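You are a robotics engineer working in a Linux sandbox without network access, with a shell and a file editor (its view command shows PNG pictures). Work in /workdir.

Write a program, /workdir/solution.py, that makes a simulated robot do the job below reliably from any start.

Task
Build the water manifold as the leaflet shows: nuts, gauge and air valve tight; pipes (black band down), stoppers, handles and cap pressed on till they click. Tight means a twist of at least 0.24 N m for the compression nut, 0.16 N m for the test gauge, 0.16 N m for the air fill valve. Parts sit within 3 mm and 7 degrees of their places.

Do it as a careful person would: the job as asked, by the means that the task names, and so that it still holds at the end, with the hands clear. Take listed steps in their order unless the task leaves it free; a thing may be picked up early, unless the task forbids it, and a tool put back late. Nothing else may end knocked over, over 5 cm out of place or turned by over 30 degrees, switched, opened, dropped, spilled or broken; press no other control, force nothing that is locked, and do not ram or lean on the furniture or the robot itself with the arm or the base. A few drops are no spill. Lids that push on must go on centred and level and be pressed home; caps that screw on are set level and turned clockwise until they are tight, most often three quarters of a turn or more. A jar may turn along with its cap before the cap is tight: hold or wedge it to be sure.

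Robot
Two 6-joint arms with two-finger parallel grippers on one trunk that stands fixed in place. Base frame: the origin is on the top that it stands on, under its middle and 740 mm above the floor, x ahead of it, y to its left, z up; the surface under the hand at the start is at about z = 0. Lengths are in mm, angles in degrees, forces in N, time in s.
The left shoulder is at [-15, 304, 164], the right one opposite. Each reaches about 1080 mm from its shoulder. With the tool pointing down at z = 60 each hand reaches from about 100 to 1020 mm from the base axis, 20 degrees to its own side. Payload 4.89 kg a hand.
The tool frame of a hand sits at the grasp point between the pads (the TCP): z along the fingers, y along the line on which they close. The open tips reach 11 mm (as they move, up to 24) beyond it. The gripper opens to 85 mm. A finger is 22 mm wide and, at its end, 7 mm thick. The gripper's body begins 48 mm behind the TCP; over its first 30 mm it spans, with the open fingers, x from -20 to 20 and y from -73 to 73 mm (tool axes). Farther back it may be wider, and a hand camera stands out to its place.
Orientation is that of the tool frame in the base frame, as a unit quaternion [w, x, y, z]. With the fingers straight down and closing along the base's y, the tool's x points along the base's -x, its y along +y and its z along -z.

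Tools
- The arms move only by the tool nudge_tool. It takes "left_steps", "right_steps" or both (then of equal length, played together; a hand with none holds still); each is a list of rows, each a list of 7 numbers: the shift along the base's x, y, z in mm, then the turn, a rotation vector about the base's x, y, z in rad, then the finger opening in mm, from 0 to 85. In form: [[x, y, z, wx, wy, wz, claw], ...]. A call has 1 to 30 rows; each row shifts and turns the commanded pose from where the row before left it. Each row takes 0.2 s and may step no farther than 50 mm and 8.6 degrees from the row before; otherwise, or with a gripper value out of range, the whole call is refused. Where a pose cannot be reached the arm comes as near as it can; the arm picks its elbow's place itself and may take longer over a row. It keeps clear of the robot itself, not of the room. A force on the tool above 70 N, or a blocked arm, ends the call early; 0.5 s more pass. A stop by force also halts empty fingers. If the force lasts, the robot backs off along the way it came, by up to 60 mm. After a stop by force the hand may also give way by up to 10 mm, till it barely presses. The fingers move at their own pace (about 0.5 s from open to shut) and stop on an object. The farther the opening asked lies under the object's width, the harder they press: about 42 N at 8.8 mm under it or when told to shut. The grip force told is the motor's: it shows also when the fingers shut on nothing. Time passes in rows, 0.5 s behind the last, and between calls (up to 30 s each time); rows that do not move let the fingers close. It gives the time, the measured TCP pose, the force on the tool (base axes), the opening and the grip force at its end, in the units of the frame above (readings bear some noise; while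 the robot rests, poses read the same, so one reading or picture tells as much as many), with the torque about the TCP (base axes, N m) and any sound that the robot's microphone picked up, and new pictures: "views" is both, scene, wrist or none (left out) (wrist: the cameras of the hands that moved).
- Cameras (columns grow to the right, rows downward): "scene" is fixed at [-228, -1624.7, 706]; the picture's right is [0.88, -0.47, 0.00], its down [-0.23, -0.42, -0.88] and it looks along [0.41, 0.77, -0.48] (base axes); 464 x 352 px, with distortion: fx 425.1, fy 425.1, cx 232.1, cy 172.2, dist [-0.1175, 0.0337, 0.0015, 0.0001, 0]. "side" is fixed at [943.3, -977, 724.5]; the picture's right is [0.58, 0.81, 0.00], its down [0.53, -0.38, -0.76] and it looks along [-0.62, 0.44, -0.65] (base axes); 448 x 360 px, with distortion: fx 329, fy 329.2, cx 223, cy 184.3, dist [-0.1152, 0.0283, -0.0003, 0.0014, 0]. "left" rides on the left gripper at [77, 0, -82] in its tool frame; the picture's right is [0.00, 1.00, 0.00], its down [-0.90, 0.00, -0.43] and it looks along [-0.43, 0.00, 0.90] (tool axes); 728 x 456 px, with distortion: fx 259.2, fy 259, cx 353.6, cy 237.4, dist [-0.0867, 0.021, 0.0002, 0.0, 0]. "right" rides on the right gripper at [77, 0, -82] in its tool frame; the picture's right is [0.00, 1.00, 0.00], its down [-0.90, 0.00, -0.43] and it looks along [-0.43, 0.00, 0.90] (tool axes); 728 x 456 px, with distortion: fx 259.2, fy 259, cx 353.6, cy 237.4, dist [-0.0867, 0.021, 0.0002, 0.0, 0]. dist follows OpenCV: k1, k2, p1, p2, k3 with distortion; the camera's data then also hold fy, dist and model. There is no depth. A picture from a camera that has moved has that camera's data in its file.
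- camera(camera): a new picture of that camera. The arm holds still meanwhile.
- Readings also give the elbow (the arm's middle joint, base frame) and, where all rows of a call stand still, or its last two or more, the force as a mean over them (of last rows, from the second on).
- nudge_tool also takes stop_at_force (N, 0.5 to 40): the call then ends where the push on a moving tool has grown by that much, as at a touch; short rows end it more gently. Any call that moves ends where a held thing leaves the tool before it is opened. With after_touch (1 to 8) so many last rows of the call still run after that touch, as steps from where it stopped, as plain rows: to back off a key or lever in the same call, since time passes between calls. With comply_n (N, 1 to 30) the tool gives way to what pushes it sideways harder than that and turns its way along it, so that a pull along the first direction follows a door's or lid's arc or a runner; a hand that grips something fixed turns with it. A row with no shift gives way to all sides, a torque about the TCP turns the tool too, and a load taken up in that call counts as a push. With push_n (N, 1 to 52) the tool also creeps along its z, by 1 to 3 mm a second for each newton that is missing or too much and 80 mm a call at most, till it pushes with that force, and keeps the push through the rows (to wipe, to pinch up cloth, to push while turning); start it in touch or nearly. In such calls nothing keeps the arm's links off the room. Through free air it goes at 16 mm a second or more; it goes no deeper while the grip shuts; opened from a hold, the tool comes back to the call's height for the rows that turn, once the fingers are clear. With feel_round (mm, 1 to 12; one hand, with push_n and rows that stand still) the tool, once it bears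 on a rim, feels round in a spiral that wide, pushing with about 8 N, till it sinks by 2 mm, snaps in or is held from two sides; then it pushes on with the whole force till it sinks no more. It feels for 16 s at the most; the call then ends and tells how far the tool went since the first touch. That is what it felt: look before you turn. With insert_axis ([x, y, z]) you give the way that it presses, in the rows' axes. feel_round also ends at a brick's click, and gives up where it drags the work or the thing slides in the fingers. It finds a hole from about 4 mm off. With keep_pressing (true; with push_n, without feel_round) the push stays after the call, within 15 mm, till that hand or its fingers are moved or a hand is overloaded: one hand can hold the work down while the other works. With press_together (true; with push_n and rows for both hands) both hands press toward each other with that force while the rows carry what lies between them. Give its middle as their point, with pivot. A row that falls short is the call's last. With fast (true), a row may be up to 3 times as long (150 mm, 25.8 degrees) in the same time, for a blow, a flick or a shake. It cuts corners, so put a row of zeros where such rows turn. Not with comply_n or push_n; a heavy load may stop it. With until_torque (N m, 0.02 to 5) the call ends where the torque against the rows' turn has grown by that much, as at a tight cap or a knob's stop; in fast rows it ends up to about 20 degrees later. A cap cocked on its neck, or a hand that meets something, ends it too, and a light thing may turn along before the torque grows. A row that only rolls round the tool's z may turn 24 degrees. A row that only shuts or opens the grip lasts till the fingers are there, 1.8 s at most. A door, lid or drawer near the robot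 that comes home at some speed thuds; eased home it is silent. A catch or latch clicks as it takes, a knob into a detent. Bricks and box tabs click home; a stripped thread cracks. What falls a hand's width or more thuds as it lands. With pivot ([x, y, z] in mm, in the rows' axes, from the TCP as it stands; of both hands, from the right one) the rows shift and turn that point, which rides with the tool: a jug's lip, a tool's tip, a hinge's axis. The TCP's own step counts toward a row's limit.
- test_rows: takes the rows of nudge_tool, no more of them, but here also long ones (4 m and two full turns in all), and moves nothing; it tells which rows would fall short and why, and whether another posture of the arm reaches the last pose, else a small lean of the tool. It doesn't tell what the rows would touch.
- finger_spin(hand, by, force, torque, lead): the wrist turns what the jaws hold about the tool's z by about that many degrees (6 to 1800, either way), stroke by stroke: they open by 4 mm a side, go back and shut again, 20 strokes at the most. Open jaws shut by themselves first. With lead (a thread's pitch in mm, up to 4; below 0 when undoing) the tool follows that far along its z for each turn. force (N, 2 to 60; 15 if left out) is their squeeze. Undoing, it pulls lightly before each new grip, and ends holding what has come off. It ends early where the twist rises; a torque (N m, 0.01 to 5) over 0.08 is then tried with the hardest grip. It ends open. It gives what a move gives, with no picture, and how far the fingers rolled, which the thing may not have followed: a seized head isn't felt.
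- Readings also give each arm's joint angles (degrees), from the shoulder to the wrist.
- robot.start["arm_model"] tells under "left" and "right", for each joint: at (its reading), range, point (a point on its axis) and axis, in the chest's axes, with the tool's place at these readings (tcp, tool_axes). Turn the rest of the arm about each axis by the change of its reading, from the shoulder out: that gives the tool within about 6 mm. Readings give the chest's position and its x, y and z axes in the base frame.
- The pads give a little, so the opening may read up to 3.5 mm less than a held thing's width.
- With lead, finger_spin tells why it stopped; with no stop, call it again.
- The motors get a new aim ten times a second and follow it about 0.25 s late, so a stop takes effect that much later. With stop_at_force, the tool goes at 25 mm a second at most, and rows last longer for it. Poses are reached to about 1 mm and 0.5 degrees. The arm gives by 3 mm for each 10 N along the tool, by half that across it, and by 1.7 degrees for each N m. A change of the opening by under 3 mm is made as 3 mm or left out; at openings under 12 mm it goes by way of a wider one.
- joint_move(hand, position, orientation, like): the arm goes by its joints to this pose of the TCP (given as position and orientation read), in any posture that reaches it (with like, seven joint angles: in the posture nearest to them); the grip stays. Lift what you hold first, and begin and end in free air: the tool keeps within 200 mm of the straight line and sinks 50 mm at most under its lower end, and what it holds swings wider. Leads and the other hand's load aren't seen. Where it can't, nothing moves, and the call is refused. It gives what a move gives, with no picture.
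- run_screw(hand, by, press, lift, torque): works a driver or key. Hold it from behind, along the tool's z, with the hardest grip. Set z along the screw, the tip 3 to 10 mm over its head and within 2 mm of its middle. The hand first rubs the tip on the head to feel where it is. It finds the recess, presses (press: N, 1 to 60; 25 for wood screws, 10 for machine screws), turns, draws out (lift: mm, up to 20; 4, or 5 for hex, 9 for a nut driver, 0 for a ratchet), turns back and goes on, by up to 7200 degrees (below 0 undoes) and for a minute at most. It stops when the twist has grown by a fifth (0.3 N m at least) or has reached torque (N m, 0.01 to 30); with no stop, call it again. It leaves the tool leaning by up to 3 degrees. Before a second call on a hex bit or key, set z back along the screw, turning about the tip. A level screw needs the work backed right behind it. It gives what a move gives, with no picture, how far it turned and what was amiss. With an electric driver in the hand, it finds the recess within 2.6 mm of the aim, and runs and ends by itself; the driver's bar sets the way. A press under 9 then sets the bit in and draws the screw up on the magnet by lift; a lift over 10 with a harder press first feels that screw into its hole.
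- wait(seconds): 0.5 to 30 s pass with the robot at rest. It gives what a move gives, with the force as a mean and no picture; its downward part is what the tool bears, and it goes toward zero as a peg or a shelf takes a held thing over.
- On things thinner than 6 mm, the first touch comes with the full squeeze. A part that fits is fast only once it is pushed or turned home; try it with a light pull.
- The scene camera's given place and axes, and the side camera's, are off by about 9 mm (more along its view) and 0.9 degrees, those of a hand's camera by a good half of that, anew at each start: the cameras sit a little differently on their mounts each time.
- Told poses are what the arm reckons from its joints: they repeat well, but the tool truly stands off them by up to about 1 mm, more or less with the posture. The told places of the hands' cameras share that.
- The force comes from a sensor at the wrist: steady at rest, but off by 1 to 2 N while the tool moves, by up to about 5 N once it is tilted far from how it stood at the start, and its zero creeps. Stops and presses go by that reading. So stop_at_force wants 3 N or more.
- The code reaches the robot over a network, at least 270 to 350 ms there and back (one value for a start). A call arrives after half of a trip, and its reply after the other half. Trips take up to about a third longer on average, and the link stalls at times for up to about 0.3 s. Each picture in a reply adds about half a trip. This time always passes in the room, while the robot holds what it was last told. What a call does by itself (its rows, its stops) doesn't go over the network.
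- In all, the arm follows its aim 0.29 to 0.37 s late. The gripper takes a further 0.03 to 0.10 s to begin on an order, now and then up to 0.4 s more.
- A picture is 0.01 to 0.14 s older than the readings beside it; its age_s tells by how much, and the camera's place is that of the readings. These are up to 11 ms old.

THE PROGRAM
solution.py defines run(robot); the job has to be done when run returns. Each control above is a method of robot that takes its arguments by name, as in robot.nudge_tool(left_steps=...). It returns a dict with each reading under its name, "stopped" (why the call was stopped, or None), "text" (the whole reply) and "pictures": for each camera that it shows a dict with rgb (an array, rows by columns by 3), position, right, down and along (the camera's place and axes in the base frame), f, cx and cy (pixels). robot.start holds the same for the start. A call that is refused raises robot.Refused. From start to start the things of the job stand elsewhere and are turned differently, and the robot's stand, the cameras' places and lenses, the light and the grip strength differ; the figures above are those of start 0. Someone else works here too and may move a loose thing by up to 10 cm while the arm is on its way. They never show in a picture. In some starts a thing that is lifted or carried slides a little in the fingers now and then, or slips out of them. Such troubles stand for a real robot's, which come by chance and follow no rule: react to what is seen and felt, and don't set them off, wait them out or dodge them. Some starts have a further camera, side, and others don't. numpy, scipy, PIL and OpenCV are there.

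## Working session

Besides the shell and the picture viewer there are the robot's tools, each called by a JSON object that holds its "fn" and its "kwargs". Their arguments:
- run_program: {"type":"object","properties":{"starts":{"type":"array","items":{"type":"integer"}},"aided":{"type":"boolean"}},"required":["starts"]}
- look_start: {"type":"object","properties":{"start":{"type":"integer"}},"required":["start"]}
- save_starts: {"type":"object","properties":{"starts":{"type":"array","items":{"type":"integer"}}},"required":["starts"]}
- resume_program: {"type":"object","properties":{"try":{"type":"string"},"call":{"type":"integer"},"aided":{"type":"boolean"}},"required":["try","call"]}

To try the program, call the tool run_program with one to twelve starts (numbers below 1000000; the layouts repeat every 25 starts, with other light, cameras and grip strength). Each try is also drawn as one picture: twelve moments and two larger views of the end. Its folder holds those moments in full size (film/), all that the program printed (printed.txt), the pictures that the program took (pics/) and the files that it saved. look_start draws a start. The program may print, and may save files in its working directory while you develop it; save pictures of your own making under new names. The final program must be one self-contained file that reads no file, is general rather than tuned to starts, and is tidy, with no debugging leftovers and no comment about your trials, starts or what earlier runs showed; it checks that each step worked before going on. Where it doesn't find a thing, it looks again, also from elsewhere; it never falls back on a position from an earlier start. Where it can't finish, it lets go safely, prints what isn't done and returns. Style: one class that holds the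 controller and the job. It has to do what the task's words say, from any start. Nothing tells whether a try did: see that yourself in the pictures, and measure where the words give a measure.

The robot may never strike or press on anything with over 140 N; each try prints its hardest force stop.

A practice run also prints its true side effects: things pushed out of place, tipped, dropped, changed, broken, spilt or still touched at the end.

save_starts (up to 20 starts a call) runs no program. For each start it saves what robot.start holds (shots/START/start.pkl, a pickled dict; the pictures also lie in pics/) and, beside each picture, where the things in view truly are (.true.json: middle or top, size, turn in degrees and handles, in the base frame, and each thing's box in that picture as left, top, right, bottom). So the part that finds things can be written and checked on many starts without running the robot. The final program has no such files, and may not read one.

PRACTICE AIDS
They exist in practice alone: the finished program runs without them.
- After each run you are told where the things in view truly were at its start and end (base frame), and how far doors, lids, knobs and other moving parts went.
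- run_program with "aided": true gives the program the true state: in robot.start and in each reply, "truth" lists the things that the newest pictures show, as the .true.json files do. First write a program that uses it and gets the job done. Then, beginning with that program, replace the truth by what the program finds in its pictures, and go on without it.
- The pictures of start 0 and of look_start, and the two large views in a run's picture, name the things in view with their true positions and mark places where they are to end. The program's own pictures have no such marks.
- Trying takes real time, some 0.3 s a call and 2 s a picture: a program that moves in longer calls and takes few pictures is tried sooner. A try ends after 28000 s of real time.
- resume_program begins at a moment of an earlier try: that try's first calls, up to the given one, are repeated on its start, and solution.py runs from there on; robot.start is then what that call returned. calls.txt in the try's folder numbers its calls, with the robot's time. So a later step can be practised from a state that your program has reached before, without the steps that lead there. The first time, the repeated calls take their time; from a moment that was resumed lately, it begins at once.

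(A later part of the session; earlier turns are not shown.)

```bash
cd /workdir; sed -n 1,480p src/p2.py
```

```text
def carried(tools, spheres):
    """Centres and radii of spheres that ride with the tool, for each of its poses."""
    return spheres[:, :3] @ tools[:, :3, :3].transpose(0, 2, 1) + tools[:, None, :3, 3], spheres[:, 3]


def joined(*groups):
    return np.concatenate([group[0] for group in groups], 1), np.concatenate([group[1] for group in groups])


def apart(a, b):
    """Distance and angle between poses."""
    trace = np.sum(a[..., :3, :3] * b[..., :3, :3], (-1, -2))
    return norm(a[..., :3, 3] - b[..., :3, 3], axis=-1), np.degrees(np.arccos(np.clip((trace - 1) / 2, -1, 1)))


def foot_blocks(arm):
    frame = pose(arm.base * [1, 1, 0])
    return [post(frame, 75, 0, 90), post(frame, 62, 0, 226)]


MAST_POLE = ([-5, 0, 80], [-150, 0, 700], 25)
MAST_FOOT = [post(pose(), 50, 0, 105), block(pose(), -90, 72, -25, 25, 72, 108)]
PARKED = np.array([[-140.0, -15, 95, 80, 90, 0]])
STEP, STEP_ANGLE = 48.0, 8.4
SNUG, ROOMY = 2.5, 15.0


# ---------------------------------------------------------------- grasps and places

def pinch(centre, height, tilt, width):
    """The tool pose that takes what stands at centre, with its lowest corner at height."""
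    low = -1.0 if tilt >= 0 else 1.0
    upright = 1 - abs(tilt) / 45
    corner = np.array([centre[0] - low * 11 * upright * abs(upright), centre[1], height])
    return pose(corner - down(tilt) @ [low * 11, 0, tip(width)], 0, down(tilt))


def grasps(part):
    """Groups of tool poses that all hold the part alike, each with its cost."""
    spec, rest, groups = KINDS[part.kind], rest_of(part.pose), []
    if rest == "lying":
        centre, height = apply(part.pose, spec.lying * UP), max(1.8, spec.side - 10)
        yaw = heading(part.pose[:, 2])
        ways = [([yaw], spec.width, centre), ([yaw + 180], spec.width, centre)]
        if spec.height < 42:
            ways += [([yaw - 90, yaw + 90], (spec.height, spec.height), middle(part))]
    else:
        centre, yaw = middle(part), heading(part.pose[:, 0])
        height = part.pose[2, 3] + spec.standing if rest == "standing" else max(1.8, spec.height - 20)
        ways = [(np.arange(0, 360, 15), spec.width, centre)]
        if part.kind == "handle":
            ways = [([yaw - 90, yaw + 90], spec.width, centre), ([yaw, yaw + 180], (14, 14), centre)]
    for yaws, width, centre in ways:
        for tilt in (0, 20, -20, 35, -35, 45, -45, 55, -55):
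            tools = spun(pinch(centre, height, tilt, width[0]), centre, yaws)
            proper = width == spec.width
            groups.append(Record(tools=tools, width=width, proper=proper,
                                 opening=spec.opening if proper else round(width[1] + 14),
                                 cost=abs(tilt) / 18 + max(0, -tilt) / 60 + (0 if proper else 3)))
    return groups


def tilt_for(hold):
    """The tilt of the tool at which the held part is upright."""
    return np.degrees(np.arctan2(hold[0, 2], -hold[2, 2]))


def make_site(kind, tone, x, y, entry, seat):
    """A place on the manifold: the part's foot meets it at entry and is led down to seat."""
    return Record(kind=kind, tone=tone, x=x, y=y, entry=entry, seat=seat, part=None,
                  name=f"{tone} {kind}" if tone else kind)


# For a thread: how far the part rests under its entry and how much further it goes, the height
# of the fingertips over its foot, the tilts to try, the longest stroke and the last twist (N m).
THREADS = {
    "nut": Record(loose=65, travel=6, tips=3, tilts=(28, 35, 45, 52, -35, -45), stroke=135, torque=0.75),
    "valve": Record(loose=59, travel=3, tips=3, tilts=(0, 20, -20, 35, -35, 45, -45), stroke=180, torque=0.55),
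    "gauge": Record(loose=59, travel=3, tips=24, tilts=(0, 20, -20, 35, -35, 45, -45), stroke=180, torque=0.55),
}


def job_sites():
    """The places in the order of the leaflet; the middle outlet comes first, while it has room."""
    outlets = sorted(OUTLETS.items(), key=lambda outlet: abs(outlet[1]))
    rounds = [("pipe", BAR_Y, 84, 68), ("ring", BAR_Y, 158, 88), ("nut", BAR_Y, 158, 82),
              ("stopper", BAR_Y, 158, 144), ("handle", VALVE_Y, 58.2, 50.5)]
    sites = [make_site(kind, tone, x, y, entry, seat) for kind, y, entry, seat in rounds for tone, x in outlets]
    return sites + [make_site("valve", None, AIR_X, BAR_Y, 63, 59), make_site("cap", None, AIR_X, BAR_Y, 97.3, 88),
                    make_site("gauge", None, GAUGE_X, BAR_Y, 62, 59)]


def suits(part, site):
    return part.kind == site.kind and (site.kind not in ("pipe", "handle") or part.tone == site.tone)


class ManifoldBuilder:
    """Moves the arms, keeps a map of the table and does the job."""

    def __init__(self, robot):
        self.robot, self.reading = robot, robot.start
        self.arms = [arm_geometry(robot.start, name) for name in ("right", "left")]
        for arm, other in zip(self.arms, self.arms[::-1]):
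            arm.other, arm.command, arm.gap = other, self.measured(arm), 85
            arm.mount, arm.calibrated, arm.parked, arm.load = np.eye(4), False, False, None
            arm.shunned = []
        self.sites, self.loose = job_sites(), []
        self.manifold = self.rack = self.easel = None
        self.bare, self.seen = np.zeros((2, *TABLE.shape[:2]), bool)
        self.unknown = np.full(TABLE.shape[:2], -200.0)
        self.last_loss, self.searches = None, 0

    # ------------------------------------------------------------ readings and moves

    def measured(self, arm):
        w, x, y, z = self.reading[f"{arm.name}_orientation"]
        return pose(self.reading[f"{arm.name}_position"], 0, Rotation.from_quat([x, y, z, w]).as_matrix())

    def sensed(self, what):
        return np.array(self.reading[f"{self.arm.name}_{what}"])

    def clicked(self):
        return any(sound in str(self.reading.get("heard")) for sound in ("snap", "click"))

    def play(self, rows, **options):
        rows = np.array(rows, float).tolist()
        self.reading = self.robot.nudge_tool(**{f"{self.arm.name}_steps": rows}, **options)
        self.arm.gap, self.arm.parked = round(rows[-1][6]), False
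        return self.reading["stopped"]

    def follow(self, tools, gap=None, step=STEP, **options):
        """Moves in straight lines through the poses; tells whether the tool got to the last."""
        arm, rows, poses = self.arm, [], []
        gap = arm.gap if gap is None else gap
        for a, b in zip([arm.command, *tools], tools):
            rotation = Rotation.from_matrix(b[:3, :3] @ a[:3, :3].T).as_rotvec()
            count = int(max(norm(b[:3, 3] - a[:3, 3]) / step, np.degrees(norm(rotation)) / STEP_ANGLE)) + 1
            row = np.r_[(b[:3, 3] - a[:3, 3]) / count, rotation / count, gap]
            rows += [row] * count
            poses += [pose(a[:3, 3] + k * row[:3], 0, Rotation.from_rotvec(k * row[3:6]).as_matrix() @ a[:3, :3])
                      for k in range(1, count + 1)]
        for first in range(0, len(rows), 30):
            stopped = self.play(rows[first:first + 30], **options)
            arm.command = poses[first:first + 30][-1]
            distance, angle = apart(arm.command, self.measured(arm))
            if stopped or distance > 1.2 or angle > 1:
                aim, arm.command = arm.command, self.measured(arm)
                if not stopped and "out of reach" in self.reading["text"] and (distance > 3 or angle > 2):
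                    arm.shunned.append(aim)
                    return False
                if stopped:
                    return False
        return True

    def grip(self, gap):
        self.play([[0] * 6 + [gap]])

    def push(self, force, **options):
        """Presses straight down from where the tool is."""
        rows = [[0] * 6 + [self.arm.gap]] * (1 if options else 8)
        self.play(rows, push_n=force, insert_axis=[0, 0, -1], **options)
        self.arm.command = self.measured(self.arm)

    def align(self, tool):
        """Moves to a pose and takes up what is left of the error."""
        arrived = self.follow([tool])
        if arrived and norm((self.measured(self.arm) - tool)[:2, 3]) > 0.55:
            self.arm.command = self.measured(self.arm)
            arrived = self.follow([tool])
        return arrived

    def holds(self, width):
        return width[0] - 3.6 < self.sensed("finger_gap") < width[1] + 2

    # ------------------------------------------------------------ room to move

    def mounted(self):
        return [site.part for site in self.sites if site.part]

    def obstacles(self, ignore=()):
        blocks = []
        if self.manifold is not None:
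            blocks += manifold_blocks(self.manifold)
        if self.rack is not None:
            blocks += [block(self.rack, *limits) for limits in RACK_BOXES]
            blocks += [post(self.rack, 5, 0, 45, (x, 0)) for x in RACK_PEGS]
        if self.easel is not None:
            blocks += [block(self.easel @ EASEL_LEAN, -4, 30, -218, 218, 0, 305),
                       block(self.easel, 0, 170, -218, 218, 0, 4), block(self.easel, 70, 170, -218, 218, 0, 120)]
        for parts, frame in ((self.loose, np.eye(4)), (self.mounted(), self.manifold)):
            for part in parts:
                if not any(part is other for other in ignore):
                    blocks += part_blocks(part.kind, frame @ part.pose)
        return blocks

    def clearance(self, arm, tools, gap, load=None, ignore=(), planning=True):
        """The room that arm and hand have at each tool pose; negative where it can't be taken.

        While planning, the other arm is taken to be parked."""
        tools = np.array(tools)
        flat = tools.reshape(-1, 4, 4)
        joints, room = joints_for(arm, flat), np.full(len(flat), -99.0)
        usable = ((joints > JOINT_RANGE[0]) & (joints < JOINT_RANGE[1])).all(1)
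        for refused in arm.shunned:
            distance, angle = apart(flat, refused)
            usable &= (distance > 20) | (angle > 12)
        spheres = hand_spheres(gap)
        if load:
            spheres = np.vstack([spheres, load_spheres(load.part.kind, load.hold)])
        outline = np.vstack([hand_spheres(85)[:4], hand_spheres(85)[4::3]])
        others = posture(arm.other, PARKED if planning else joints_for(arm.other, arm.other.command[None]))[1]
        others.append((arm.other.base * [1, 1, 0], arm.other.base, 72))
        blocks = self.obstacles(ignore) + MAST_FOOT
        for chunk in np.array_split(np.flatnonzero(usable), usable.sum() // 60 + 1) if usable.any() else ():
            links = posture(arm, joints[chunk])[1]
            wrist, limbs = beads(links[4:]), beads(links[1:4])
            centres, radii = joined(carried(flat[chunk], spheres), wrist, beads(links[3:4]))
            far_end = joined(carried(flat[chunk], outline), wrist)
            whole = joined(far_end, limbs)
            cells = np.clip((centres[..., :2] - TABLE[0, 0, :2]) / CELL + 0.5, 0, np.array(TABLE.shape[:2]) - 1)
            outside, height = self.unknown[cells[..., 0].astype(int), cells[..., 1].astype(int)], centres[..., 2]
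            unseen = np.max([outside, (height - 100 + 1.75 * outside) / 2, height - 280], 0)
            room[chunk] = np.min([
                block_distance(centres, radii, blocks),
                (np.minimum(unseen, height + 12 * (radii == 0)) - radii).min(1),
                block_distance(*far_end, foot_blocks(arm)) - 11,
                capsule_distance(*far_end, *links[0]) - 10, capsule_distance(*far_end, *links[1]) - 22,
                capsule_distance(*whole, *MAST_POLE) - 12,
                *[capsule_distance(*whole, *link) - 35 for link in others]], 0)
        return room.reshape(tools.shape[:-2])

    def leg(self, a, b, fineness=1):
        """Tool poses, one row apart, along a straight line between two postures."""
        tools = posture(self.arm, np.linspace(a, b, 25))[0]
        distance, angle = apart(tools[1:], tools[:-1])
        rows = np.r_[0, np.cumsum(np.maximum(distance / STEP, angle / STEP_ANGLE) + 1e-6)]
        stations = np.linspace(0, rows[-1], (int(rows[-1] * 1.04) + 1) * fineness + 1)
        return posture(self.arm, a + np.interp(stations, rows, np.linspace(0, 1, 25))[:, None] * (b - a))[0]

    def route(self, goal, gap):
        """The shortest free way over waypoints above and behind both ends, or None."""
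        arm, ends = self.arm, np.array([self.arm.command, goal])
        nodes = list(ends)
        for end, joints in zip(ends, np.nan_to_num(joints_for(arm, ends))):
            for tool in (end, backed(end, 80), backed(end, 170)):
                nodes += [shifted(tool, (z - tool[2, 3]) * UP) for z in (230, 330) if z > tool[2, 3] + 30]
            nodes += [shifted(end, 60 * UP), backed(end, 80), backed(end, 170)]
            nodes += list(posture(arm, np.array([[joints[0], lift, elbow, lift + elbow, 90, joints[5]]
                                                 for lift, elbow in ((0, 97), (-8, 88), (22, 62))]))[0])
        room = self.clearance(arm, nodes, gap, arm.load, planning=False)
        keep = [0, 1] + [k for k in range(2, len(nodes)) if room[k] > ROOMY - 5]
        joints, room = joints_for(arm, np.array(nodes)[keep]), room[keep]
        if np.isnan(joints).any():
            return None

        def free(i, j):
            tools = self.leg(joints[i], joints[j], 2)[1:]
            need = np.minimum.reduce([np.full(len(tools), ROOMY)] + [
                room[k] - 1.5 + 0.1 * apart(tools, nodes[keep[k]])[0] for k in (i, j)])
            return (self.clearance(arm, tools, gap, arm.load, planning=False) >= need).all()

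        def length(i, j):
            return norm((joints[i] - joints[j]) * [1.5, 1.5, 1.2, 0.8, 1, 1]) / STEP_ANGLE

        queue, reached = [(0.0, 0.0, [0])], set()
        while queue:
            _, cost, way = heapq.heappop(queue)
            if way[-1] in reached or (len(way) > 1 and not free(*way[-2:])):
                continue
            if way[-1] == 1:
                legs = [self.leg(joints[i], joints[j]) for i, j in zip(way, way[1:])]
                return list(np.concatenate(legs)[1:])
            reached.add(way[-1])
            for k in set(range(len(joints))) - reached:
                total = cost + length(way[-1], k) + 2
                heapq.heappush(queue, (total + 1.3 * length(k, 1), total, way + [k]))
        return None

    def travel(self, goal, gap=None):
        """Goes to a pose by a free way; the fingers narrow first and widen last."""
        arm = self.arm
        gap = arm.gap if gap is None else gap
        for _ in range(3):
            way = self.route(goal, min(gap, arm.gap))
            if way is None:
                arm.shunned.append(goal)
                return False
            if self.follow(way, min(gap, arm.gap)):
                if gap != arm.gap:
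                    self.grip(gap)
                return True
            if arm.load and not self.holds(arm.load.width):
                return False
        return False

    def park(self):
        arm = self.arm
        if not arm.parked:
            if not self.travel(posture(arm, PARKED)[0][0]):
                raise RuntimeError(f"the {arm.name} arm finds no way to its resting place")
            arm.parked = True

    def use(self, arm):
        """Makes this the working arm, with the other out of its way and its camera measured."""
        if not arm.other.parked:
            self.arm = arm.other
            self.park()
        self.arm = arm
        if not arm.calibrated and self.manifold is not None:
            self.calibrate()

    # ------------------------------------------------------------ looking

    def picture(self):
        arm = self.arm
        picture = self.robot.camera(camera=arm.name)["pictures"][arm.name]
        view = make_view(picture, arm.mount, self.measured(arm), min(float(self.sensed("finger_gap")), 85),
                         5 if arm.calibrated else 18)
        if arm.load:
            load = arm.load
            view.fingers |= grown(silhouette(view, KINDS[load.part.kind].model.solids, view.tool @ load.hold), 8)
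        return view

    def look_at(self, target, distance, yaw=None, tilt=0):
        """A picture of a place from the best free pose, or None where there is none."""
        arm = self.arm
        eye_to_tool = np.array([-77, 0, 82]) - distance * np.array([-0.14, 0, 0.99])
        yaws, tilts = np.arange(0, 360, 30) + (yaw or 0), np.array([0, 10, 20, 35, -15, -30])
        tools = np.concatenate([spun(pose(target + down(lean) @ eye_to_tool, 0, down(lean)), target, yaws)
                                for lean in tilts])
        joints = joints_for(arm, tools)
        costs = np.repeat(abs(tilts - tilt) / 10, len(yaws)) + self.effort(arm, joints)
        if yaw is not None:
            costs += np.tile(abs((yaws - yaw + 180) % 360 - 180) / 10, len(tilts))
        for k in np.argsort(costs)[:np.isfinite(costs).sum()]:
            sight = np.linspace(apply(tools[k], [77, 0, -82]), target, 12)[None]
            hidden = min(capsule_distance(sight, 0, *link)[0] for link in posture(arm, joints[k:k + 1])[1][:2]) < 20
            if not hidden and self.clearance(arm, tools[k], 85, arm.load) > ROOMY:
                if self.travel(tools[k], None if arm.load else 85):
                    return self.picture()
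        return None

    def effort(self, arm, joints):
        """A cost for the way from where the arm is to each posture."""
        return np.nan_to_num(abs(joints - joints_for(arm, arm.command)).max(-1) / 120, nan=np.inf)

    def chart(self, view):
        """Enters the bare mat that a picture shows; what is neither that nor known is kept clear of."""
        bare, seen = from_above(view, view.mat)
        self.bare |= bare
        self.seen |= seen
        self.outline_unknown()

    def outline_unknown(self):
        known = self.obstacles() + [post(pose(), 80, 0, 9)]
        known += [post(pose(arm.base * [1, 1, 0]), 110, 0, 9) for arm in self.arms]
        unknown = ~self.bare
        unknown[unknown] = block_distance(TABLE[unknown][:, None], np.zeros(1), known) >= FAR
        unknown = binary_opening(unknown, np.ones((7, 7)))
        self.unknown = CELL * (distance_transform_edt(~unknown) - distance_transform_edt(unknown))

    def manifold_model(self):
        """The manifold as it is built so far; only the pipes are sure enough to be fitted to."""
        solids, covers = list(MANIFOLD.solids), []
        for part in self.mounted():
            placed = [apply(part.pose, corners) for corners in KINDS[part.kind].model.solids]
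            (solids if part.kind == "pipe" else covers).extend(placed)
        return shape(solids, covers)

    def rack_model(self):
        pipes = [apply(inv(self.rack) @ part.pose, corners) for part in self.racked()
                 for corners in KINDS["pipe"].model.solids]
        return shape(RACK.solids + pipes)

    def racked(self):
        return [part for part in self.loose if part.racked]

    def track(self, view, model, frame):
        """The pose of a board that was last at frame, or None if the picture doesn't tell."""
        found, quality = fit_on_table([view], model, frame, (4, 4, 2, 2), (6, 4, 3, 2, 1.5), 4)
        if quality > 0.42 and bare_share(view, model.solids[:1], found) < 0.05:
            return found
        quality, found = settle(view, model, frame)
        if quality > 0.5 and bare_share(view, model.solids[:1], found) < 0.05:
            return found
        quality, found = find_board([view], model)
        return found if quality > 0.55 else None

    def overview(self):
        """Looks over the table from high up until the manifold is found."""
        arm, views = self.arm, []
        for x, y, tilt in ((330, -290, 0), (330, -290, 22), (350, 0, 5), (350, -620, 5), (480, -200, -10)):
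            if self.travel(pose([x, y * arm.mirror[1], 400], 0, down(tilt)), None if arm.load else 85):
                views.append(self.picture())
                self.chart(views[-1])
            quality, found = find_board(views, self.manifold_model()) if len(views) > 1 else (0, None)
            if quality > 0.42:
                self.manifold = found
                self.outline_unknown()
                return views
        raise RuntimeError("the manifold is nowhere to be seen")

    def place_easel(self):
        score, found = find_easel(self.bare, self.seen, self.manifold[:3, 3])
        if score > 0.4:
            self.easel = found
            self.outline_unknown()

    def calibrate(self):
        """Finds how the hand's camera truly sits, from pictures of the manifold from all round."""
        arm, model, marks = self.arm, self.manifold_model(), box(-150, 150, -57, 57, 0, 60)
        spread = np.array([10, 10, 3, 4, 4, 4, 0.6, 0.6, 0.6])
        over = 40 + 60 * bool(self.mounted())

        def place(values, view):
            return view.told @ inv(twist(values[3:])) @ inv(view.told) @ slid(self.manifold, values[:3])

        def misses(values):
            return np.concatenate([values / spread] + [
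                (apply(place(values, view), marks) - apply(frame, marks)).ravel() for view, frame in sights])

        for attempt in range(3):
            sights = []
            for x, distance, yaw, tilt in ((0, 270, 0, 20), (40, 220, 90, 0), (0, 240, 180, 0), (-40, 220, -90, 10)):
                view = self.look_at(apply(self.manifold, [x, 0, over]), distance, yaw + 20 * attempt, tilt)
                if view:
                    self.chart(view)
                    guess = settle(view, model, self.manifold)[1]
                    values, quality = fit([view], model, lambda trial, _: guess @ twist(trial),
                                          (5, 5, 5, 1, 1, 1), (8, 6, 4, 3, 2, 1.5), 5)
                    if quality > 0.45:
                        sights.append((view, guess @ twist(values)))
            if len(sights) > 2:
                views = [view for view, _ in sights]
                values, quality = fit(views, model, place, spread, (4, 3, 2, 1.5, 1.5), 4,
                                      least_squares(misses, np.zeros(9)).x)
                if quality > 0.45:
                    self.manifold = slid(self.manifold, values[:3])
                    arm.mount, arm.calibrated = twist(values[3:]), True
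                    return self.correct(views)
        raise RuntimeError(f"the {arm.name} camera can't be measured against the manifold")

    def correct(self, views):
        for view in views:
            view.eye = view.told @ self.arm.mount
            mask_fingers(view, 5)
        return views

    def place_rack(self, views):
        """Finds the rack, and the pipes on its pegs by their colours."""
        on_manifold = (abs(apply(inv(self.manifold), TABLE)) < [180, 65, 1]).all(-1)
        quality, found = find_board(views, RACK, on_manifold)
        if quality < 0.5:
            return
        self.rack = fit_on_table(views, RACK, found, (3, 3, 2), (3, 2, 1.5), 4)[0]
        self.loose = [part for part in self.loose if not part.racked]
        frames, votes = [pose(apply(self.rack, [x, 0, RACK_TOP])) for x in RACK_PEGS], [Counter() for _ in RACK_PEGS]
        for view in views:
            hidden = view.fingers.copy()
            for k in np.argsort([norm((frame - view.eye)[:3, 3]) for frame in frames]):
                shown = silhouette(view, [cylinder(5, 45, 85)], frames[k]) & ~hidden
                hidden |= silhouette(view, [cylinder(9, 0, 92)], frames[k])
                if shown.sum() > 20:
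                    votes[k][None if view.mat[shown].mean() > 0.3 else tone_of(view.tone[shown])] += shown.sum()
        for frame, tones in zip(frames, votes):
            tone = max(tones, key=tones.get, default=None)
            if tone in OUTLETS:
                self.loose.append(make_part("pipe", tone, frame, racked=True))
        self.outline_unknown()

    def move_rack(self, found):
        for part in self.racked():
            part.pose = pose([*(found @ inv(self.rack) @ part.pose)[:2, 3], RACK_TOP])
        self.rack = found

    def forget(self, part):
        self.loose = [other for other in self.loose if other is not part]
```

```bash
cd /workdir; sed -n 480,800p src/p2.py
```

```text
        self.loose = [other for other in self.loose if other is not part]

    def lose(self, part):
        self.forget(part)
        self.last_loss = middle(part)

    def notice(self, view, target=None):
        """Brings the map up to date with a picture; the target is measured anew in any case."""
        model = self.manifold_model()
        if bare_share(view, model.solids[:1], self.manifold) > 0.08:
            found = self.track(view, model, self.manifold)
            self.manifold = self.manifold if found is None else found
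        if self.rack is not None and bare_share(view, RACK.solids[:1], self.rack) > 0.1:
            found = self.track(view, self.rack_model(), self.rack)
            self.move_rack(self.rack if found is None else found)
        unknown = silhouette(view, model.skins, self.manifold)
        if self.rack is not None:
            unknown |= silhouette(view, self.rack_model().skins, self.rack)
        if self.easel is not None:
            unknown |= silhouette(view, EASEL.skins, self.easel)
        for arm in self.arms:
            unknown |= silhouette(view, [cylinder(75, 0, 60)], pose(arm.base * [1, 1, 0]))
        unknown = grown(unknown, 2) | view.fingers
        hidden = unknown.copy()
        for part in [part for part in self.loose if not part.racked]:
            drawn = silhouette(view, KINDS[part.kind].model.solids, part.pose)
            shown, distance = drawn & ~hidden, norm(middle(part) - view.eye[:3, 3])
            settled = part is not target and part.score > 1.05 and distance > 0.8 * part.range
            if shown.sum() > max(30, 0.5 * drawn.sum()) and distance < 450 and view.mat[shown].mean() > 0.8:
                self.lose(part)
            elif settled and view.mat[shown].sum() < 0.4 * shown.sum():
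                unknown |= grown(drawn, 2)
        for found in find_parts(view, unknown, self.manifold[:3, 3]):
            near = [part for part in self.loose
                    if norm((middle(part) - middle(found))[:2]) < 0.9 * (KINDS[part.kind].side + KINDS[found.kind].side)]
            if not near:
                self.loose.append(found)
            elif not near[0].racked and (doubt(found) < 1.5 * doubt(near[0]) or near[0] is target):
                vars(near[0]).update(vars(found))
        self.chart(view)

    def viewpoints(self):
        """Places to look at for a missing part: where one was lost, then all round the manifold."""
        centre = self.manifold[:3, 3]
        places = [] if self.last_loss is None else [self.last_loss * [1, 1, 0]]
        grid = [np.array([x, centre[1] + y, 0]) for x in (130, 420) for y in (-440, -220, 0, 200, 380)]
        return places + sorted(grid, key=lambda place: norm(place - (places[0] if places else centre)))

    def search(self, satisfied, rounds):
        """Looks from one place after another, each round from another side, till it is satisfied."""
        for _ in range(rounds):
            for place in self.viewpoints():
                if satisfied():
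                    return True
                view = self.look_at(place, 340, (0, 120, -120)[self.searches % 3])
                if view is None and self.searches:
                    self.use(self.arm.other)
                    view = self.look_at(place, 340)
                if view:
                    if any(site.kind == "pipe" and not site.part and not self.candidates(site) for site in self.sites):
                        self.place_rack([view])
                    self.notice(view)
            self.searches += 1
        return satisfied()

    def wanted(self, site):
        return sum(suits(site, other) for other in self.sites if not other.part)

    def candidates(self, site):
        """The surest of the parts that suit a site, no more than are still wanted."""
        return sorted([part for part in self.loose if suits(part, site)], key=doubt)[:self.wanted(site)]

    def all_found(self):
        return all(sum(part.score > 1.02 for part in self.candidates(site)) == self.wanted(site) for site in self.sites)

    def survey(self):
        """Finds the manifold, the easel, the rack and all parts."""
        for self.arm in self.arms:
            self.follow([shifted(self.arm.command, max(0, 400 - self.arm.command[2, 3]) * UP)])
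        self.use(self.arms[0])
        views = self.overview()
        self.place_easel()
        views = self.calibrate() + self.correct(views)
        for y in (280, -340):
            view = self.look_at(np.array([300, self.manifold[1, 3] + y, 0]), 370, 0, 10)
            if view:
                self.chart(view)
                views.append(view)
        self.place_easel()
        self.place_rack(views)
        for view in views:
            self.notice(view)
        self.search(self.all_found, 1)

    def see_manifold(self):
        """Measures the manifold from where the hand is; False if it had to go and look for it."""
        model, view = self.manifold_model(), self.picture()
        found = self.track(view, model, self.manifold)
        steep = view.eye[2, 2] < -0.65
        if found is not None and (steep or apart(found, self.manifold)[0] < 3):
            self.manifold = found if steep else self.manifold
            return True
        view = self.look_at(apply(self.manifold, [0, 0, 80]), 280)
        found = view and self.track(view, model, self.manifold)
        if found is None:
            self.overview()
        else:
            self.manifold = found
        return False

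    # ------------------------------------------------------------ planning

    def rated(self, arm, tools, paths, gap, ignore=()):
        """(cost, tool) for the tool poses whose paths are free, the best first."""
        room = self.clearance(arm, tools, gap, ignore=ignore)
        tools, room = tools[room > SNUG], room[room > SNUG]
        if len(tools):
            room = np.minimum(room, self.clearance(arm, paths(tools), gap, ignore=ignore).min(0))
        costs = np.maximum(0, 12 - room) / 3 + self.effort(arm, joints_for(arm, tools))
        return [(costs[k], tools[k]) for k in np.argsort(costs) if room[k] > SNUG]

    def standoff(self, part):
        return 90 if part.kind in ("pipe", "gauge") else 60

    def lift(self, part):
        return (60 if part.racked else 25) * UP

    def picks(self, arm, part, group):
        def paths(tools):
            away = [backed(tools, self.standoff(part) * share) for share in (0.25, 0.5, 1)]
            return away + [shifted(tools, self.lift(part) * share) for share in (0.5, 1)]

        return self.rated(arm, group.tools, paths, group.opening, [part])

    def entry_poses(self, site, hold):
        """The tool poses that set the held part upright on the mouth of its place."""
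        upright = pose(attitude=down(tilt_for(hold)))
        mouth = apply(self.manifold, [site.x, site.y, site.entry])
        tool = shifted(upright, mouth - (upright @ hold)[:3, 3])
        if site.kind == "handle":
            return spun(tool, mouth, heading(self.manifold[:, 0]) - heading((tool @ hold)[:, 0]) + np.array([0, 180]))
        return spun(tool, mouth, heading(self.manifold[:, 0]) + np.arange(0, 360, 15))

    def placings(self, arm, site, hold):
        tilt, depth = tilt_for(hold), site.entry - site.seat
        if abs(hold[1, 2]) > 0.1 or abs(tilt) > 58:
            return []
        own_pipe = [other.part for other in self.sites if other.x == site.x and other.kind == "pipe"]
        ignore = own_pipe if site.kind in ("ring", "nut") else ()
        heights = np.linspace(-depth, 45, 7)
        rated = self.rated(arm, self.entry_poses(site, hold), lambda tools: [shifted(tools, z * UP) for z in heights],
                           round(KINDS[site.kind].width[1] + 7), ignore)
        return [(cost + abs(tilt) / 25 + max(0, -tilt) / 90, tool) for cost, tool in rated]

    def switching(self, arm):
        return 0 if arm is self.arm else 2.5 if arm.calibrated else 4

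    def direct_plan(self, parts, site, known):
        """The best way to take one of the parts and bring it straight to its place, or None."""
        options = [(group.cost + self.switching(arm), arm, part, group)
                   for part in parts for group in grasps(part) if group.proper for arm in self.arms]
        best = None
        for cost, arm, part, group in sorted(options, key=lambda option: option[0]):
            if best and cost >= best.cost - 0.5:
                break
            hold = inv(group.tools[0]) @ part.pose
            key = (arm.name, *hold[:3, 2:].round(1).ravel())
            if key not in known:
                known[key] = self.placings(arm, site, hold)
            picks = known[key] and self.picks(arm, part, group)
            if picks and (not best or cost + picks[0][0] + known[key][0][0] < best.cost):
                best = Record(cost=cost + picks[0][0] + known[key][0][0], arm=arm, part=part, group=group,
                              tool=picks[0][1], direct=True)
        return best

    def open_spots(self, arm, part):
        """Places on the bare mat with much room, handy for this arm."""
        free = self.bare | (self.unknown > 60)
        free[free] = block_distance(TABLE[free][:, None], np.zeros(1), self.obstacles([part]) + MAST_FOOT) > 3
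        room = CELL * distance_transform_edt(free)
        reach = norm(TABLE[..., :2] - arm.base[:2], axis=2)
        merit = np.minimum(room, 100) - 0.06 * norm(TABLE - self.manifold[:3, 3], axis=2) - 0.05 * abs(reach - 500)
        merit[(room < 38) | (reach < 330) | (reach > 720) | (TABLE[..., 0] < 130)] = -np.inf
        spots = []
        while len(spots) < 5 and np.isfinite(merit.max()):
            spots.append(TABLE[np.unravel_index(merit.argmax(), merit.shape)])
            merit[norm(TABLE - spots[-1], axis=2) < 70] = -np.inf
        return spots

    def put_downs(self, arm, part, hold, opening, spots):
        """(cost, tool, pose of the part) for setting it down as it was taken or a quarter turned."""
        spec, options = KINDS[part.kind], []
        taken = part.pose @ inv(hold)
        tilt = np.degrees(np.arctan2(taken[2, 0], -taken[2, 2]))
        for lean in (tilt, tilt - 90, tilt + 90):
            tool = pose(attitude=down(lean))
            frame = tool @ hold
            rest = rest_of(frame)
            turned = lean != tilt
            if abs(lean) > 58 or rest not in rests(part.kind) or (turned and frame[2, 2] < part.pose[2, 2] + 0.5):
                continue
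            tool[2, 3] = {"standing": 0, "lying": spec.side, "inverted": spec.height}[rest] - frame[2, 3]
            drop = max(0, 1 - apply(tool, box(-11, 11, 0, 0, 0, tip(spec.width[0])))[:, 2].min())
            if drop > (10 if rest == "lying" else 3):
                continue
            centre = apply(tool @ hold, spec.height / 2 * UP) * [1, 1, 0]
            for order, spot in enumerate(spots):
                tools = spun(shifted(tool, spot - centre + drop * UP), spot, np.arange(0, 360, 20))
                options += [(cost + order / 3 - 3 * frame[2, 2], tool, shifted(tool @ hold, -drop * UP))
                            for cost, tool in self.rated(arm, tools, lambda tools: [shifted(tools, 45 * UP)],
                                                         opening, [part])]
        return sorted(options, key=lambda option: option[0])

    def staging_plan(self, parts, site, known):
        """A way to set a part down elsewhere so that it can be brought to its place from there."""
        options = [(group.cost + self.switching(arm), arm, part, group)
                   for part in parts for group in grasps(part) for arm in self.arms]
        fallback, spots, followed = None, {}, {}
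        for cost, arm, part, group in sorted(options, key=lambda option: option[0]):
            picks = self.picks(arm, part, group)
            if not picks:
                continue
            if arm.name not in spots:
                spots[arm.name] = self.open_spots(arm, part)
            hold = inv(picks[0][1]) @ part.pose
            for _, tool, frame in self.put_downs(arm, part, hold, group.opening, spots[arm.name])[:40]:
                plan = Record(arm=arm, part=part, group=group, tool=picks[0][1], direct=False, rest=tool @ hold)
                if fallback is None and frame[2, 2] > part.pose[2, 2] + 0.5:
                    fallback = plan
                staged = make_part(part.kind, part.tone, frame)
                key = (*middle(staged).round(-1), *frame[:3, 0 if part.kind == "handle" else 2].round(1), rest_of(frame))
                if key not in followed:
                    everything = self.loose
                    self.forget(part)
                    followed[key] = self.direct_plan([staged], site, known)
                    self.loose = everything
                if followed[key] and followed[key].cost < 11:
                    return plan
        return fallback

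    def plan(self, site):
        parts, known = self.candidates(site), {}
        direct = self.direct_plan(parts, site, known)
        if direct and direct.cost < 13:
            return direct
        return self.staging_plan(parts, site, known) or direct

    def stroke_plan(self, site):
        """The arm, tilt and range of headings in which a part can be turned on its thread."""
        thread, spec, best = THREADS[site.kind], KINDS[site.kind], None
        yaws, gap = np.arange(0, 360, 5), round(spec.width[1] + 6)
        for arm in (self.arm, self.arm.other):
            for tilt in thread.tilts:
                floor = self.switching(arm) * 5 + abs(tilt) / 5 + 3 * (tilt < 0)
                if best and floor + 1200 / thread.stroke >= best.cost:
                    continue
                tools = self.stroke_poses(site, tilt, yaws)
                room = self.clearance(arm, [tools, shifted(tools, -thread.travel * UP)], gap, ignore=[site.part]).min(0)
                roll = joints_for(arm, tools)[:, 5]
                steps = (room > SNUG) & np.roll(room > SNUG, -1) & (abs(np.roll(roll, -1) - roll) < 30)
                for first in np.flatnonzero(steps & ~np.roll(steps, 1)):
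                    span = 5 * np.argmin(np.roll(steps, -first))
                    sweep, centre = min(span, thread.stroke), yaws[first] + span / 2
                    gate = self.stroke_poses(site, tilt, [centre])[0]
                    way = [backed(gate, distance) for distance in (15, 30, 50, 80)]
                    if (sweep >= 20 and (not best or floor + 1200 / sweep < best.cost)
                            and self.clearance(arm, way, gap, ignore=[site.part]).min() > SNUG):
                        best = Record(cost=floor + 1200 / sweep, arm=arm, tilt=tilt, centre=centre, sweep=sweep, gap=gap)
        return best

    def stroke_poses(self, site, tilt, yaws):
        thread, axis = THREADS[site.kind], apply(self.manifold, [site.x, site.y, 0])
        return spun(pinch(axis, thread.loose + thread.tips, tilt, KINDS[site.kind].width[0]), axis, yaws)

    # ------------------------------------------------------------ handling

    def measure(self, part):
        """Measures a part from the pose before its grasp; False if it is no longer there."""
        view = self.picture()
        if part.racked:
            found = self.track(view, self.rack_model(), self.rack)
            self.move_rack(self.rack if found is None else found)
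        part.range = np.inf
        self.notice(view, part)
        if part.range == np.inf and any(part is other for other in self.loose):
            model = KINDS[part.kind].model
            found, quality = fit_on_table([view], model, part.pose, (3, 3, 6), (5, 4, 3, 2, 1.5), 1, middle(part))
            if quality > 0.4 and bare_share(view, model.solids, found) < 0.35:
                part.pose, part.range = found, norm(middle(part) - view.eye[:3, 3])
            else:
                self.lose(part)
        return any(part is other for other in self.loose)

    def take(self, plan):
        """Picks the part up as planned; False if that came to nothing."""
        arm, part, group, kind = self.arm, plan.part, plan.group, plan.part.kind
        if not self.travel(backed(plan.tool, self.standoff(part)), group.opening):
            return False
        if not self.measure(part) or part.kind != kind:
            return False
        tools = np.concatenate([other.tools for other in grasps(part) if other.width == group.width])
        distance, angle = apart(tools, plan.tool)
        best = np.argmin(distance + angle)
        tool, start = tools[best], arm.command
        way = [backed(tool, self.standoff(part) - 10), backed(tool, 25), tool]
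        if distance[best] > 12 or angle[best] > 14 or self.clearance(arm, way, group.opening, ignore=[part]).min() < 1:
            return False
        if self.align(way[0]) and self.follow([tool], step=5, stop_at_force=8):
            self.grip(0)
            if self.holds(group.width):
                hold = inv(self.measured(arm)) @ part.pose
                hold[1, 3] -= apply(hold, KINDS[kind].height / 2 * UP)[1]
                arm.load = Record(part=part, hold=hold, width=group.width, opening=group.opening)
                self.forget(part)
                self.follow([shifted(tool, self.lift(part))], step=20)
                return self.still_held()
        self.grip(group.opening)
        self.follow([start])
        self.notice(self.picture(), part)
        return False
```

```bash
cd /workdir; sed -n 800,1020p src/p2.py; cat src/tail.py
```

```text
    def still_held(self):
        arm = self.arm
        if not self.holds(arm.load.width):
            self.last_loss, arm.load = arm.command[:3, 3].copy(), None
        return arm.load is not None

    def put_down(self, wanted=None):
        """Sets the held part on an open spot of the mat, as near as may be to the wanted pose."""
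        arm, load = self.arm, self.arm.load
        spots = self.open_spots(arm, load.part)
        options = self.put_downs(arm, load.part, load.hold, load.opening, spots)
        if wanted is not None:
            options.sort(key=lambda option: sum(apart(option[2], wanted)))
        for _, tool, frame in options[:4]:
            arrived = self.travel(shifted(tool, 45 * UP))
            if not self.still_held():
                return
            if arrived and self.follow([shifted(tool, 10 * UP)]):
                self.follow([shifted(tool, -1 * UP)], step=2, stop_at_force=3.5)
                self.grip(load.opening)
                load.part.pose, load.part.racked, arm.load = frame, False, None
                self.loose.append(load.part)
                self.follow([shifted(tool, 45 * UP)])
                return
        raise RuntimeError(f"there is no room to set the {load.part.kind} down")

    def foot_height(self):
        return (self.measured(self.arm) @ self.arm.load.hold)[2, 3]

    def bring(self, site):
        """Holds the part just over its place and returns the tool's pose at the mouth, or None."""
        arm, checked = self.arm, False
        for _ in range(4):
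            options = self.placings(arm, site, arm.load.hold)
            arrived = options and self.travel(shifted(options[0][1], 45 * UP))
            if not options or not self.still_held():
                return None
            if not arrived:
                continue
            if checked or self.see_manifold():
                tools = self.entry_poses(site, arm.load.hold)
                distance, angle = apart(tools, options[0][1])
                if distance[angle.argmin()] < 8:
                    tool = tools[angle.argmin()]
                    return tool if self.align(shifted(tool, 6 * UP)) and self.still_held() else None
            else:
                checked = True
        return None

    def lead_home(self, site, tool, feel):
        """Leads the part from over its mouth down to its seat; tells whether it went in."""
        if site.kind in ("ring", "nut"):
            depth = site.entry - site.seat
            if not self.follow([shifted(tool, -10 * UP)], step=2, stop_at_force=4):
                self.push(8, feel_round=feel)
            if self.foot_height() > site.entry - 8:
                return False
            self.follow([shifted(tool, -depth * UP)], step=5, stop_at_force=8)
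            return self.foot_height() < site.entry - 35
        self.push(8 if site.kind in THREADS else 50, feel_round=feel)
        return self.clicked() or self.foot_height() < site.entry - 2.2

    def insert(self, site):
        """Puts the held part into its place and lets go; False if it was set down or lost instead."""
        arm, load = self.arm, self.arm.load
        for feel in (3, 5):
            tool = self.bring(site)
            if tool is None:
                break
            went_in, clicked = self.lead_home(site, tool, feel), self.clicked()
            if went_in and (clicked or self.holds(load.width)):
                self.grip(round(load.width[1] + 7))
                height = {"ring": 68, "nut": THREADS["nut"].loose}.get(site.kind, site.seat)
                site.part, arm.load = load.part, None
                site.part.pose, site.part.home = pose([site.x, site.y, height]), clicked
                self.follow([shifted(tool, 45 * UP)])
                return True
            self.follow([shifted(tool, 45 * UP)])
            if not self.still_held():
                return False
        if arm.load:
            self.put_down()
        return False

    def press_home(self, site):
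        """Presses on the part with the shut fingers; tells whether it then sits on its seat."""
        top = site.seat + {"handle": 16.5}.get(site.kind, KINDS[site.kind].height)

        def poses(tilt):
            axis = apply(self.manifold, [site.x, site.y, 0])
            return spun(pinch(axis, top, tilt, 0), axis, heading(self.manifold[:, 0]) + np.arange(0, 360, 30))

        beneath = [other.part for other in self.sites if (other.x, other.y) == (site.x, site.y)]
        options = [(cost + self.switching(arm) + abs(tilt) / 5, arm, tilt, tool)
                   for arm in self.arms for tilt in (0, 20, -20, 35, -35)
                   for cost, tool in self.rated(arm, poses(tilt), lambda tools: [shifted(tools, 55 * UP)], 0, beneath)[:1]]
        for _, arm, tilt, tool in sorted(options, key=lambda option: option[0])[:3]:
            self.use(arm)
            if not self.travel(shifted(tool, 55 * UP), 0) or not self.see_manifold():
                continue
            tools = poses(tilt)
            tool = tools[apart(tools, tool)[1].argmin()]
            self.align(shifted(tool, 20 * UP))
            touched = not self.follow([shifted(tool, -4 * UP)], step=3, stop_at_force=5)
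            if touched:
                self.push(52)
            home = touched and (self.clicked() or self.measured(arm)[2, 3] < tool[2, 3] + 1.2)
            self.follow([shifted(tool, 55 * UP)])
            if not touched:
                self.last_loss, site.part = tool[:3, 3], None
            if home or not touched:
                return home
        return False

    def swing(self, site, angle, rate, gap, feed=0.0, **options):
        """Turns the tool about the thread's axis, clockwise for a positive angle; returns how far."""
        arm, count = self.arm, min(30, int(np.ceil(abs(angle) / rate)))
        start, axis = arm.command, apply(self.manifold, [site.x, site.y, site.part.pose[2, 3] + 10])
        row = [0, 0, -feed / count, 0, 0, -np.radians(angle) / count, gap]
        stopped = self.play([row] * count, pivot=(axis - start[:3, 3]).tolist(), **options)
        arm.command = shifted(spun(start, axis, [-angle])[0], -feed * UP)
        if stopped or apart(arm.command, self.measured(arm))[1] > 3:
            arm.command = self.measured(arm)
        return (heading(start[:, 1]) - heading(arm.command[:, 1]) - angle / 2 + 180) % 360 - 180 + angle / 2

    def tighten(self, site):
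        """Screws the part down stroke by stroke, and at last slowly against its stop."""
        thread, spec = THREADS[site.kind], KINDS[site.kind]
        checked = False
        for _ in range(4):
            plan = self.stroke_plan(site)
            if plan is None:
                return False
            self.use(plan.arm)
            if self.travel(backed(self.stroke_poses(site, plan.tilt, [plan.centre])[0], 80), plan.gap):
                if checked or self.see_manifold():
                    break
                checked = True
        else:
            return False
        sunk = thread.loose - site.part.pose[2, 3]
        tool = shifted(self.stroke_poses(site, plan.tilt, [plan.centre])[0], -sunk * UP)
        at, turned, slowly, tight = plan.sweep / 2, 0.0, False, False
        arrived = self.align(backed(tool, 60)) and self.follow([tool], step=5, stop_at_force=8)
        while arrived and not tight and turned < 2200:
            at += self.swing(site, -at, STEP_ANGLE, plan.gap)
            self.grip(0 if slowly else round(spec.width[0] - 5))
            if not self.holds(spec.width):
                self.last_loss, site.part = tool[:3, 3], None
                break
            if slowly:
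                angle = self.swing(site, min(plan.sweep, 36), 1.2, 0, until_torque=thread.torque)
                tight = bool(self.reading["stopped"])
                slowly = self.sensed("torque")[2] > 0.15
            else:
                feed = min(plan.sweep * thread.travel / 1200, thread.travel - sunk)
                angle = self.swing(site, plan.sweep, 8, self.arm.gap, feed, until_torque=0.22)
                slowly, sunk = bool(self.reading["stopped"]), sunk + feed
                site.part.pose[2, 3] = thread.loose - sunk
            at, turned = at + angle, turned + max(angle, 5)
            self.grip(plan.gap)
        self.grip(plan.gap)
        if arrived:
            self.swing(site, plan.sweep / 2 - at, STEP_ANGLE, plan.gap)
        self.follow([backed(tool, 80)])
        return tight

    def fetch(self, site):
        """Takes a part for the site and either mounts it or sets it down in a better place."""
        if not self.search(lambda: bool(self.candidates(site)), 3):
            raise RuntimeError(f"no {site.name} is to be found")
        plan = self.plan(site)
        if plan is None:
            self.search(lambda: False, 1)
            return
        self.use(plan.arm)
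        if self.take(plan):
            if plan.direct:
                self.insert(site)
            else:
                self.put_down(plan.rest)

    def complete(self, site):
        """Mounts the part of one site and makes it fast."""
        for _ in range(14):
            if not site.part:
                self.fetch(site)
            elif site.kind == "ring" or site.part.home:
                return
            elif site.kind in THREADS:
                if self.tighten(site):
                    return
            elif self.press_home(site):
                return
        raise RuntimeError(f"the {site.name} could not be made fast")

    def withdraw(self):
        """Sets down what is still held and takes the hands clear."""
        try:
            if self.arm.load:
                self.put_down()
            self.park()
        except (RuntimeError, self.robot.Refused) as trouble:
            print(f"Could not withdraw: {trouble}.")

    def build(self):
        waiting = list(self.sites)
        try:
            self.survey()
            while waiting:
                self.complete(waiting[0])
                print(f"Done: {waiting.pop(0).name}.")
        except (RuntimeError, self.robot.Refused) as trouble:
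            print(f"Stopped: {trouble}. Not done: {', '.join(site.name for site in waiting)}.")
        self.withdraw()


def run(robot):
    ManifoldBuilder(robot).build()


# ================================================================ development tail
import pickle
import sys
import time
import traceback

MODE = "@MODE@"
console, LOG = print, None


def print(*things):
    if LOG:
        LOG.write(" ".join(map(str, things)) + "\n")
    else:
        console(*things)


def short(frame):
    return None if frame is None else f"[{frame[0, 3]:.1f} {frame[1, 3]:.1f} {frame[2, 3]:.1f} yaw {heading(frame[:, 0]):.1f}]"


def describe(part):
    axis = part.pose[:, 2] if rest_of(part.pose) == "lying" else part.pose[:, 0]
    return f"{part.tone} {part.kind} {rest_of(part.pose)} {middle(part)[:2].round(1)} dir {heading(axis):.0f} r{part.range:.0f} s{part.score:.2f}"


def tool_text(tool):
    tilt = np.degrees(np.arctan2(tool[2, 0], -tool[2, 2]))
    return f"[{tool[0, 3]:.1f} {tool[1, 3]:.1f} {tool[2, 3]:.1f}] yaw {heading(tool[:, 1]) - 90:.0f} tilt {tilt:.0f}"


class Spy:
    def __init__(self, robot):
        self.robot, self.start, self.Refused, self.count = robot, robot.start, robot.Refused, 0
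        self.live = getattr(robot, "replay", None) is not True
        self.tape = open("tape.pkl", "wb") if self.live else None
        self.keep("start", {}, robot.start)

    def keep(self, name, arguments, reply):
        if self.live:
            reply = dict(reply)
            reply["pictures"] = {k: {**p, "rgb": cv2.imencode(".png", p["rgb"])[1]} for k, p in reply.get("pictures", {}).items()}
            pickle.dump((name, arguments, reply), self.tape)
            self.tape.flush()

    def nudge_tool(self, **arguments):
        reply = self.robot.nudge_tool(**arguments)
        self.count += 1
        self.keep("nudge_tool", arguments, reply)
        hand = "left" if "left_steps" in arguments else "right"
        w, x, y, z = reply[f"{hand}_orientation"]
        tool = pose(reply[f"{hand}_position"], 0, Rotation.from_quat([x, y, z, w]).as_matrix())
        rows = arguments[f"{hand}_steps"]
        options = " ".join(f"{k}={v}" for k, v in arguments.items() if k not in ("left_steps", "right_steps", "pivot", "insert_axis"))
        note = ""
        if reply.get("heard"):
            note += f" HEARD {reply['heard']}"
        if reply["stopped"]:
            note += f" STOP {reply['stopped'][:90]}"
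        if "out of reach" in reply["text"]:
            note += " REACH " + reply["text"][reply["text"].index("out of reach") - 30:][:220].replace("\n", " ")
        print(f"   #{self.count} t{reply['clock']:.0f} {hand[0]} {len(rows)}r g{rows[-1][6]:.0f} {options} -> {tool_text(tool)} gap {reply[hand + '_finger_gap']}"
              f" F {reply[hand + '_contact_force']} Tz {reply[hand + '_torque'][2]}{note}")
        return reply

    def camera(self, **arguments):
        reply = self.robot.camera(**arguments)
        self.count += 1
        self.keep("camera", arguments, reply)
        print(f"   #{self.count} picture")
        return reply


def brief(value):
    if isinstance(value, Record):
        fields = vars(value)
        if "entry" in fields:
            return value.name
        if "group" in fields:
            return (f"plan {value.arm.name} direct={value.direct} cost={fields.get('cost', 0):.1f} w={value.group.width} "
                    f"{describe(value.part)} tool {tool_text(value.tool)}" + ("" if value.direct else f" rest {short(value.rest)} {rest_of(value.rest)}"))
        if "sweep" in fields:
            return f"strokes {value.arm.name} tilt {value.tilt} centre {value.centre} sweep {value.sweep}"
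        if "kind" in fields:
            return describe(value)
        return fields.get("name", "view")
    if isinstance(value, np.ndarray) and value.shape == (4, 4):
        return short(value)
    if isinstance(value, np.ndarray):
        return str(value.round(0))
    if isinstance(value, (list, tuple)):
        return f"{len(value)} items"
    return "fn" if callable(value) else str(value)


def traced(name):
    method = getattr(ManifoldBuilder, name)

    def wrapper(self, *arguments, **options):
        print(f"> {name}({', '.join(map(brief, arguments))})")
        began = time.process_time()
        result = method(self, *arguments, **options)
        print(f"< {name} = {brief(result)} cpu {time.process_time() - began:.1f}")
        if name in ("calibrate", "see_manifold"):
            print("  manifold", short(self.manifold), "mount", self.arm.mount[:3, 3].round(2),
                  np.degrees(Rotation.from_matrix(self.arm.mount[:3, :3]).as_rotvec()).round(2))
        if name == "measure":
            print("  measured", describe(arguments[0]))
        if name == "survey":
            report(self)
            save_state(self, "survey.pkl")
        if name == "complete":
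            save_state(self, f"state_{self.robot.count}.pkl")
        return result

    setattr(ManifoldBuilder, name, wrapper)


def save_state(self, name):
    if self.robot.live:
        with open(name, "wb") as file:
            pickle.dump({k: v for k, v in vars(self).items() if k != "robot"}, file)


def report(self):
    print("manifold", short(self.manifold), "rack", short(self.rack), "easel", short(self.easel))
    for part in sorted(self.loose, key=lambda part: part.kind):
        print("    ", describe(part))


for traced_name in ("survey overview calibrate search see_manifold plan stroke_plan measure take put_down bring lead_home "
                    "insert press_home tighten complete park track").split():
    traced(traced_name)


def run(robot):
    global LOG
    if getattr(robot, "replay", None) is not True:
        LOG = open("log.txt", "w", buffering=1)
    builder = ManifoldBuilder(Spy(robot))
    try:
        if MODE == "survey":
            builder.survey()
        else:
            builder.build()
    except Exception:
        print(traceback.format_exc())
        console('CRASH', traceback.format_exc()[-300:])
    report(builder)
    save_state(builder, "end.pkl")
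    console("calls", builder.robot.count, "clock", builder.reading.get("clock"), "mounted", len(builder.mounted()), "loose", len(builder.loose))
```

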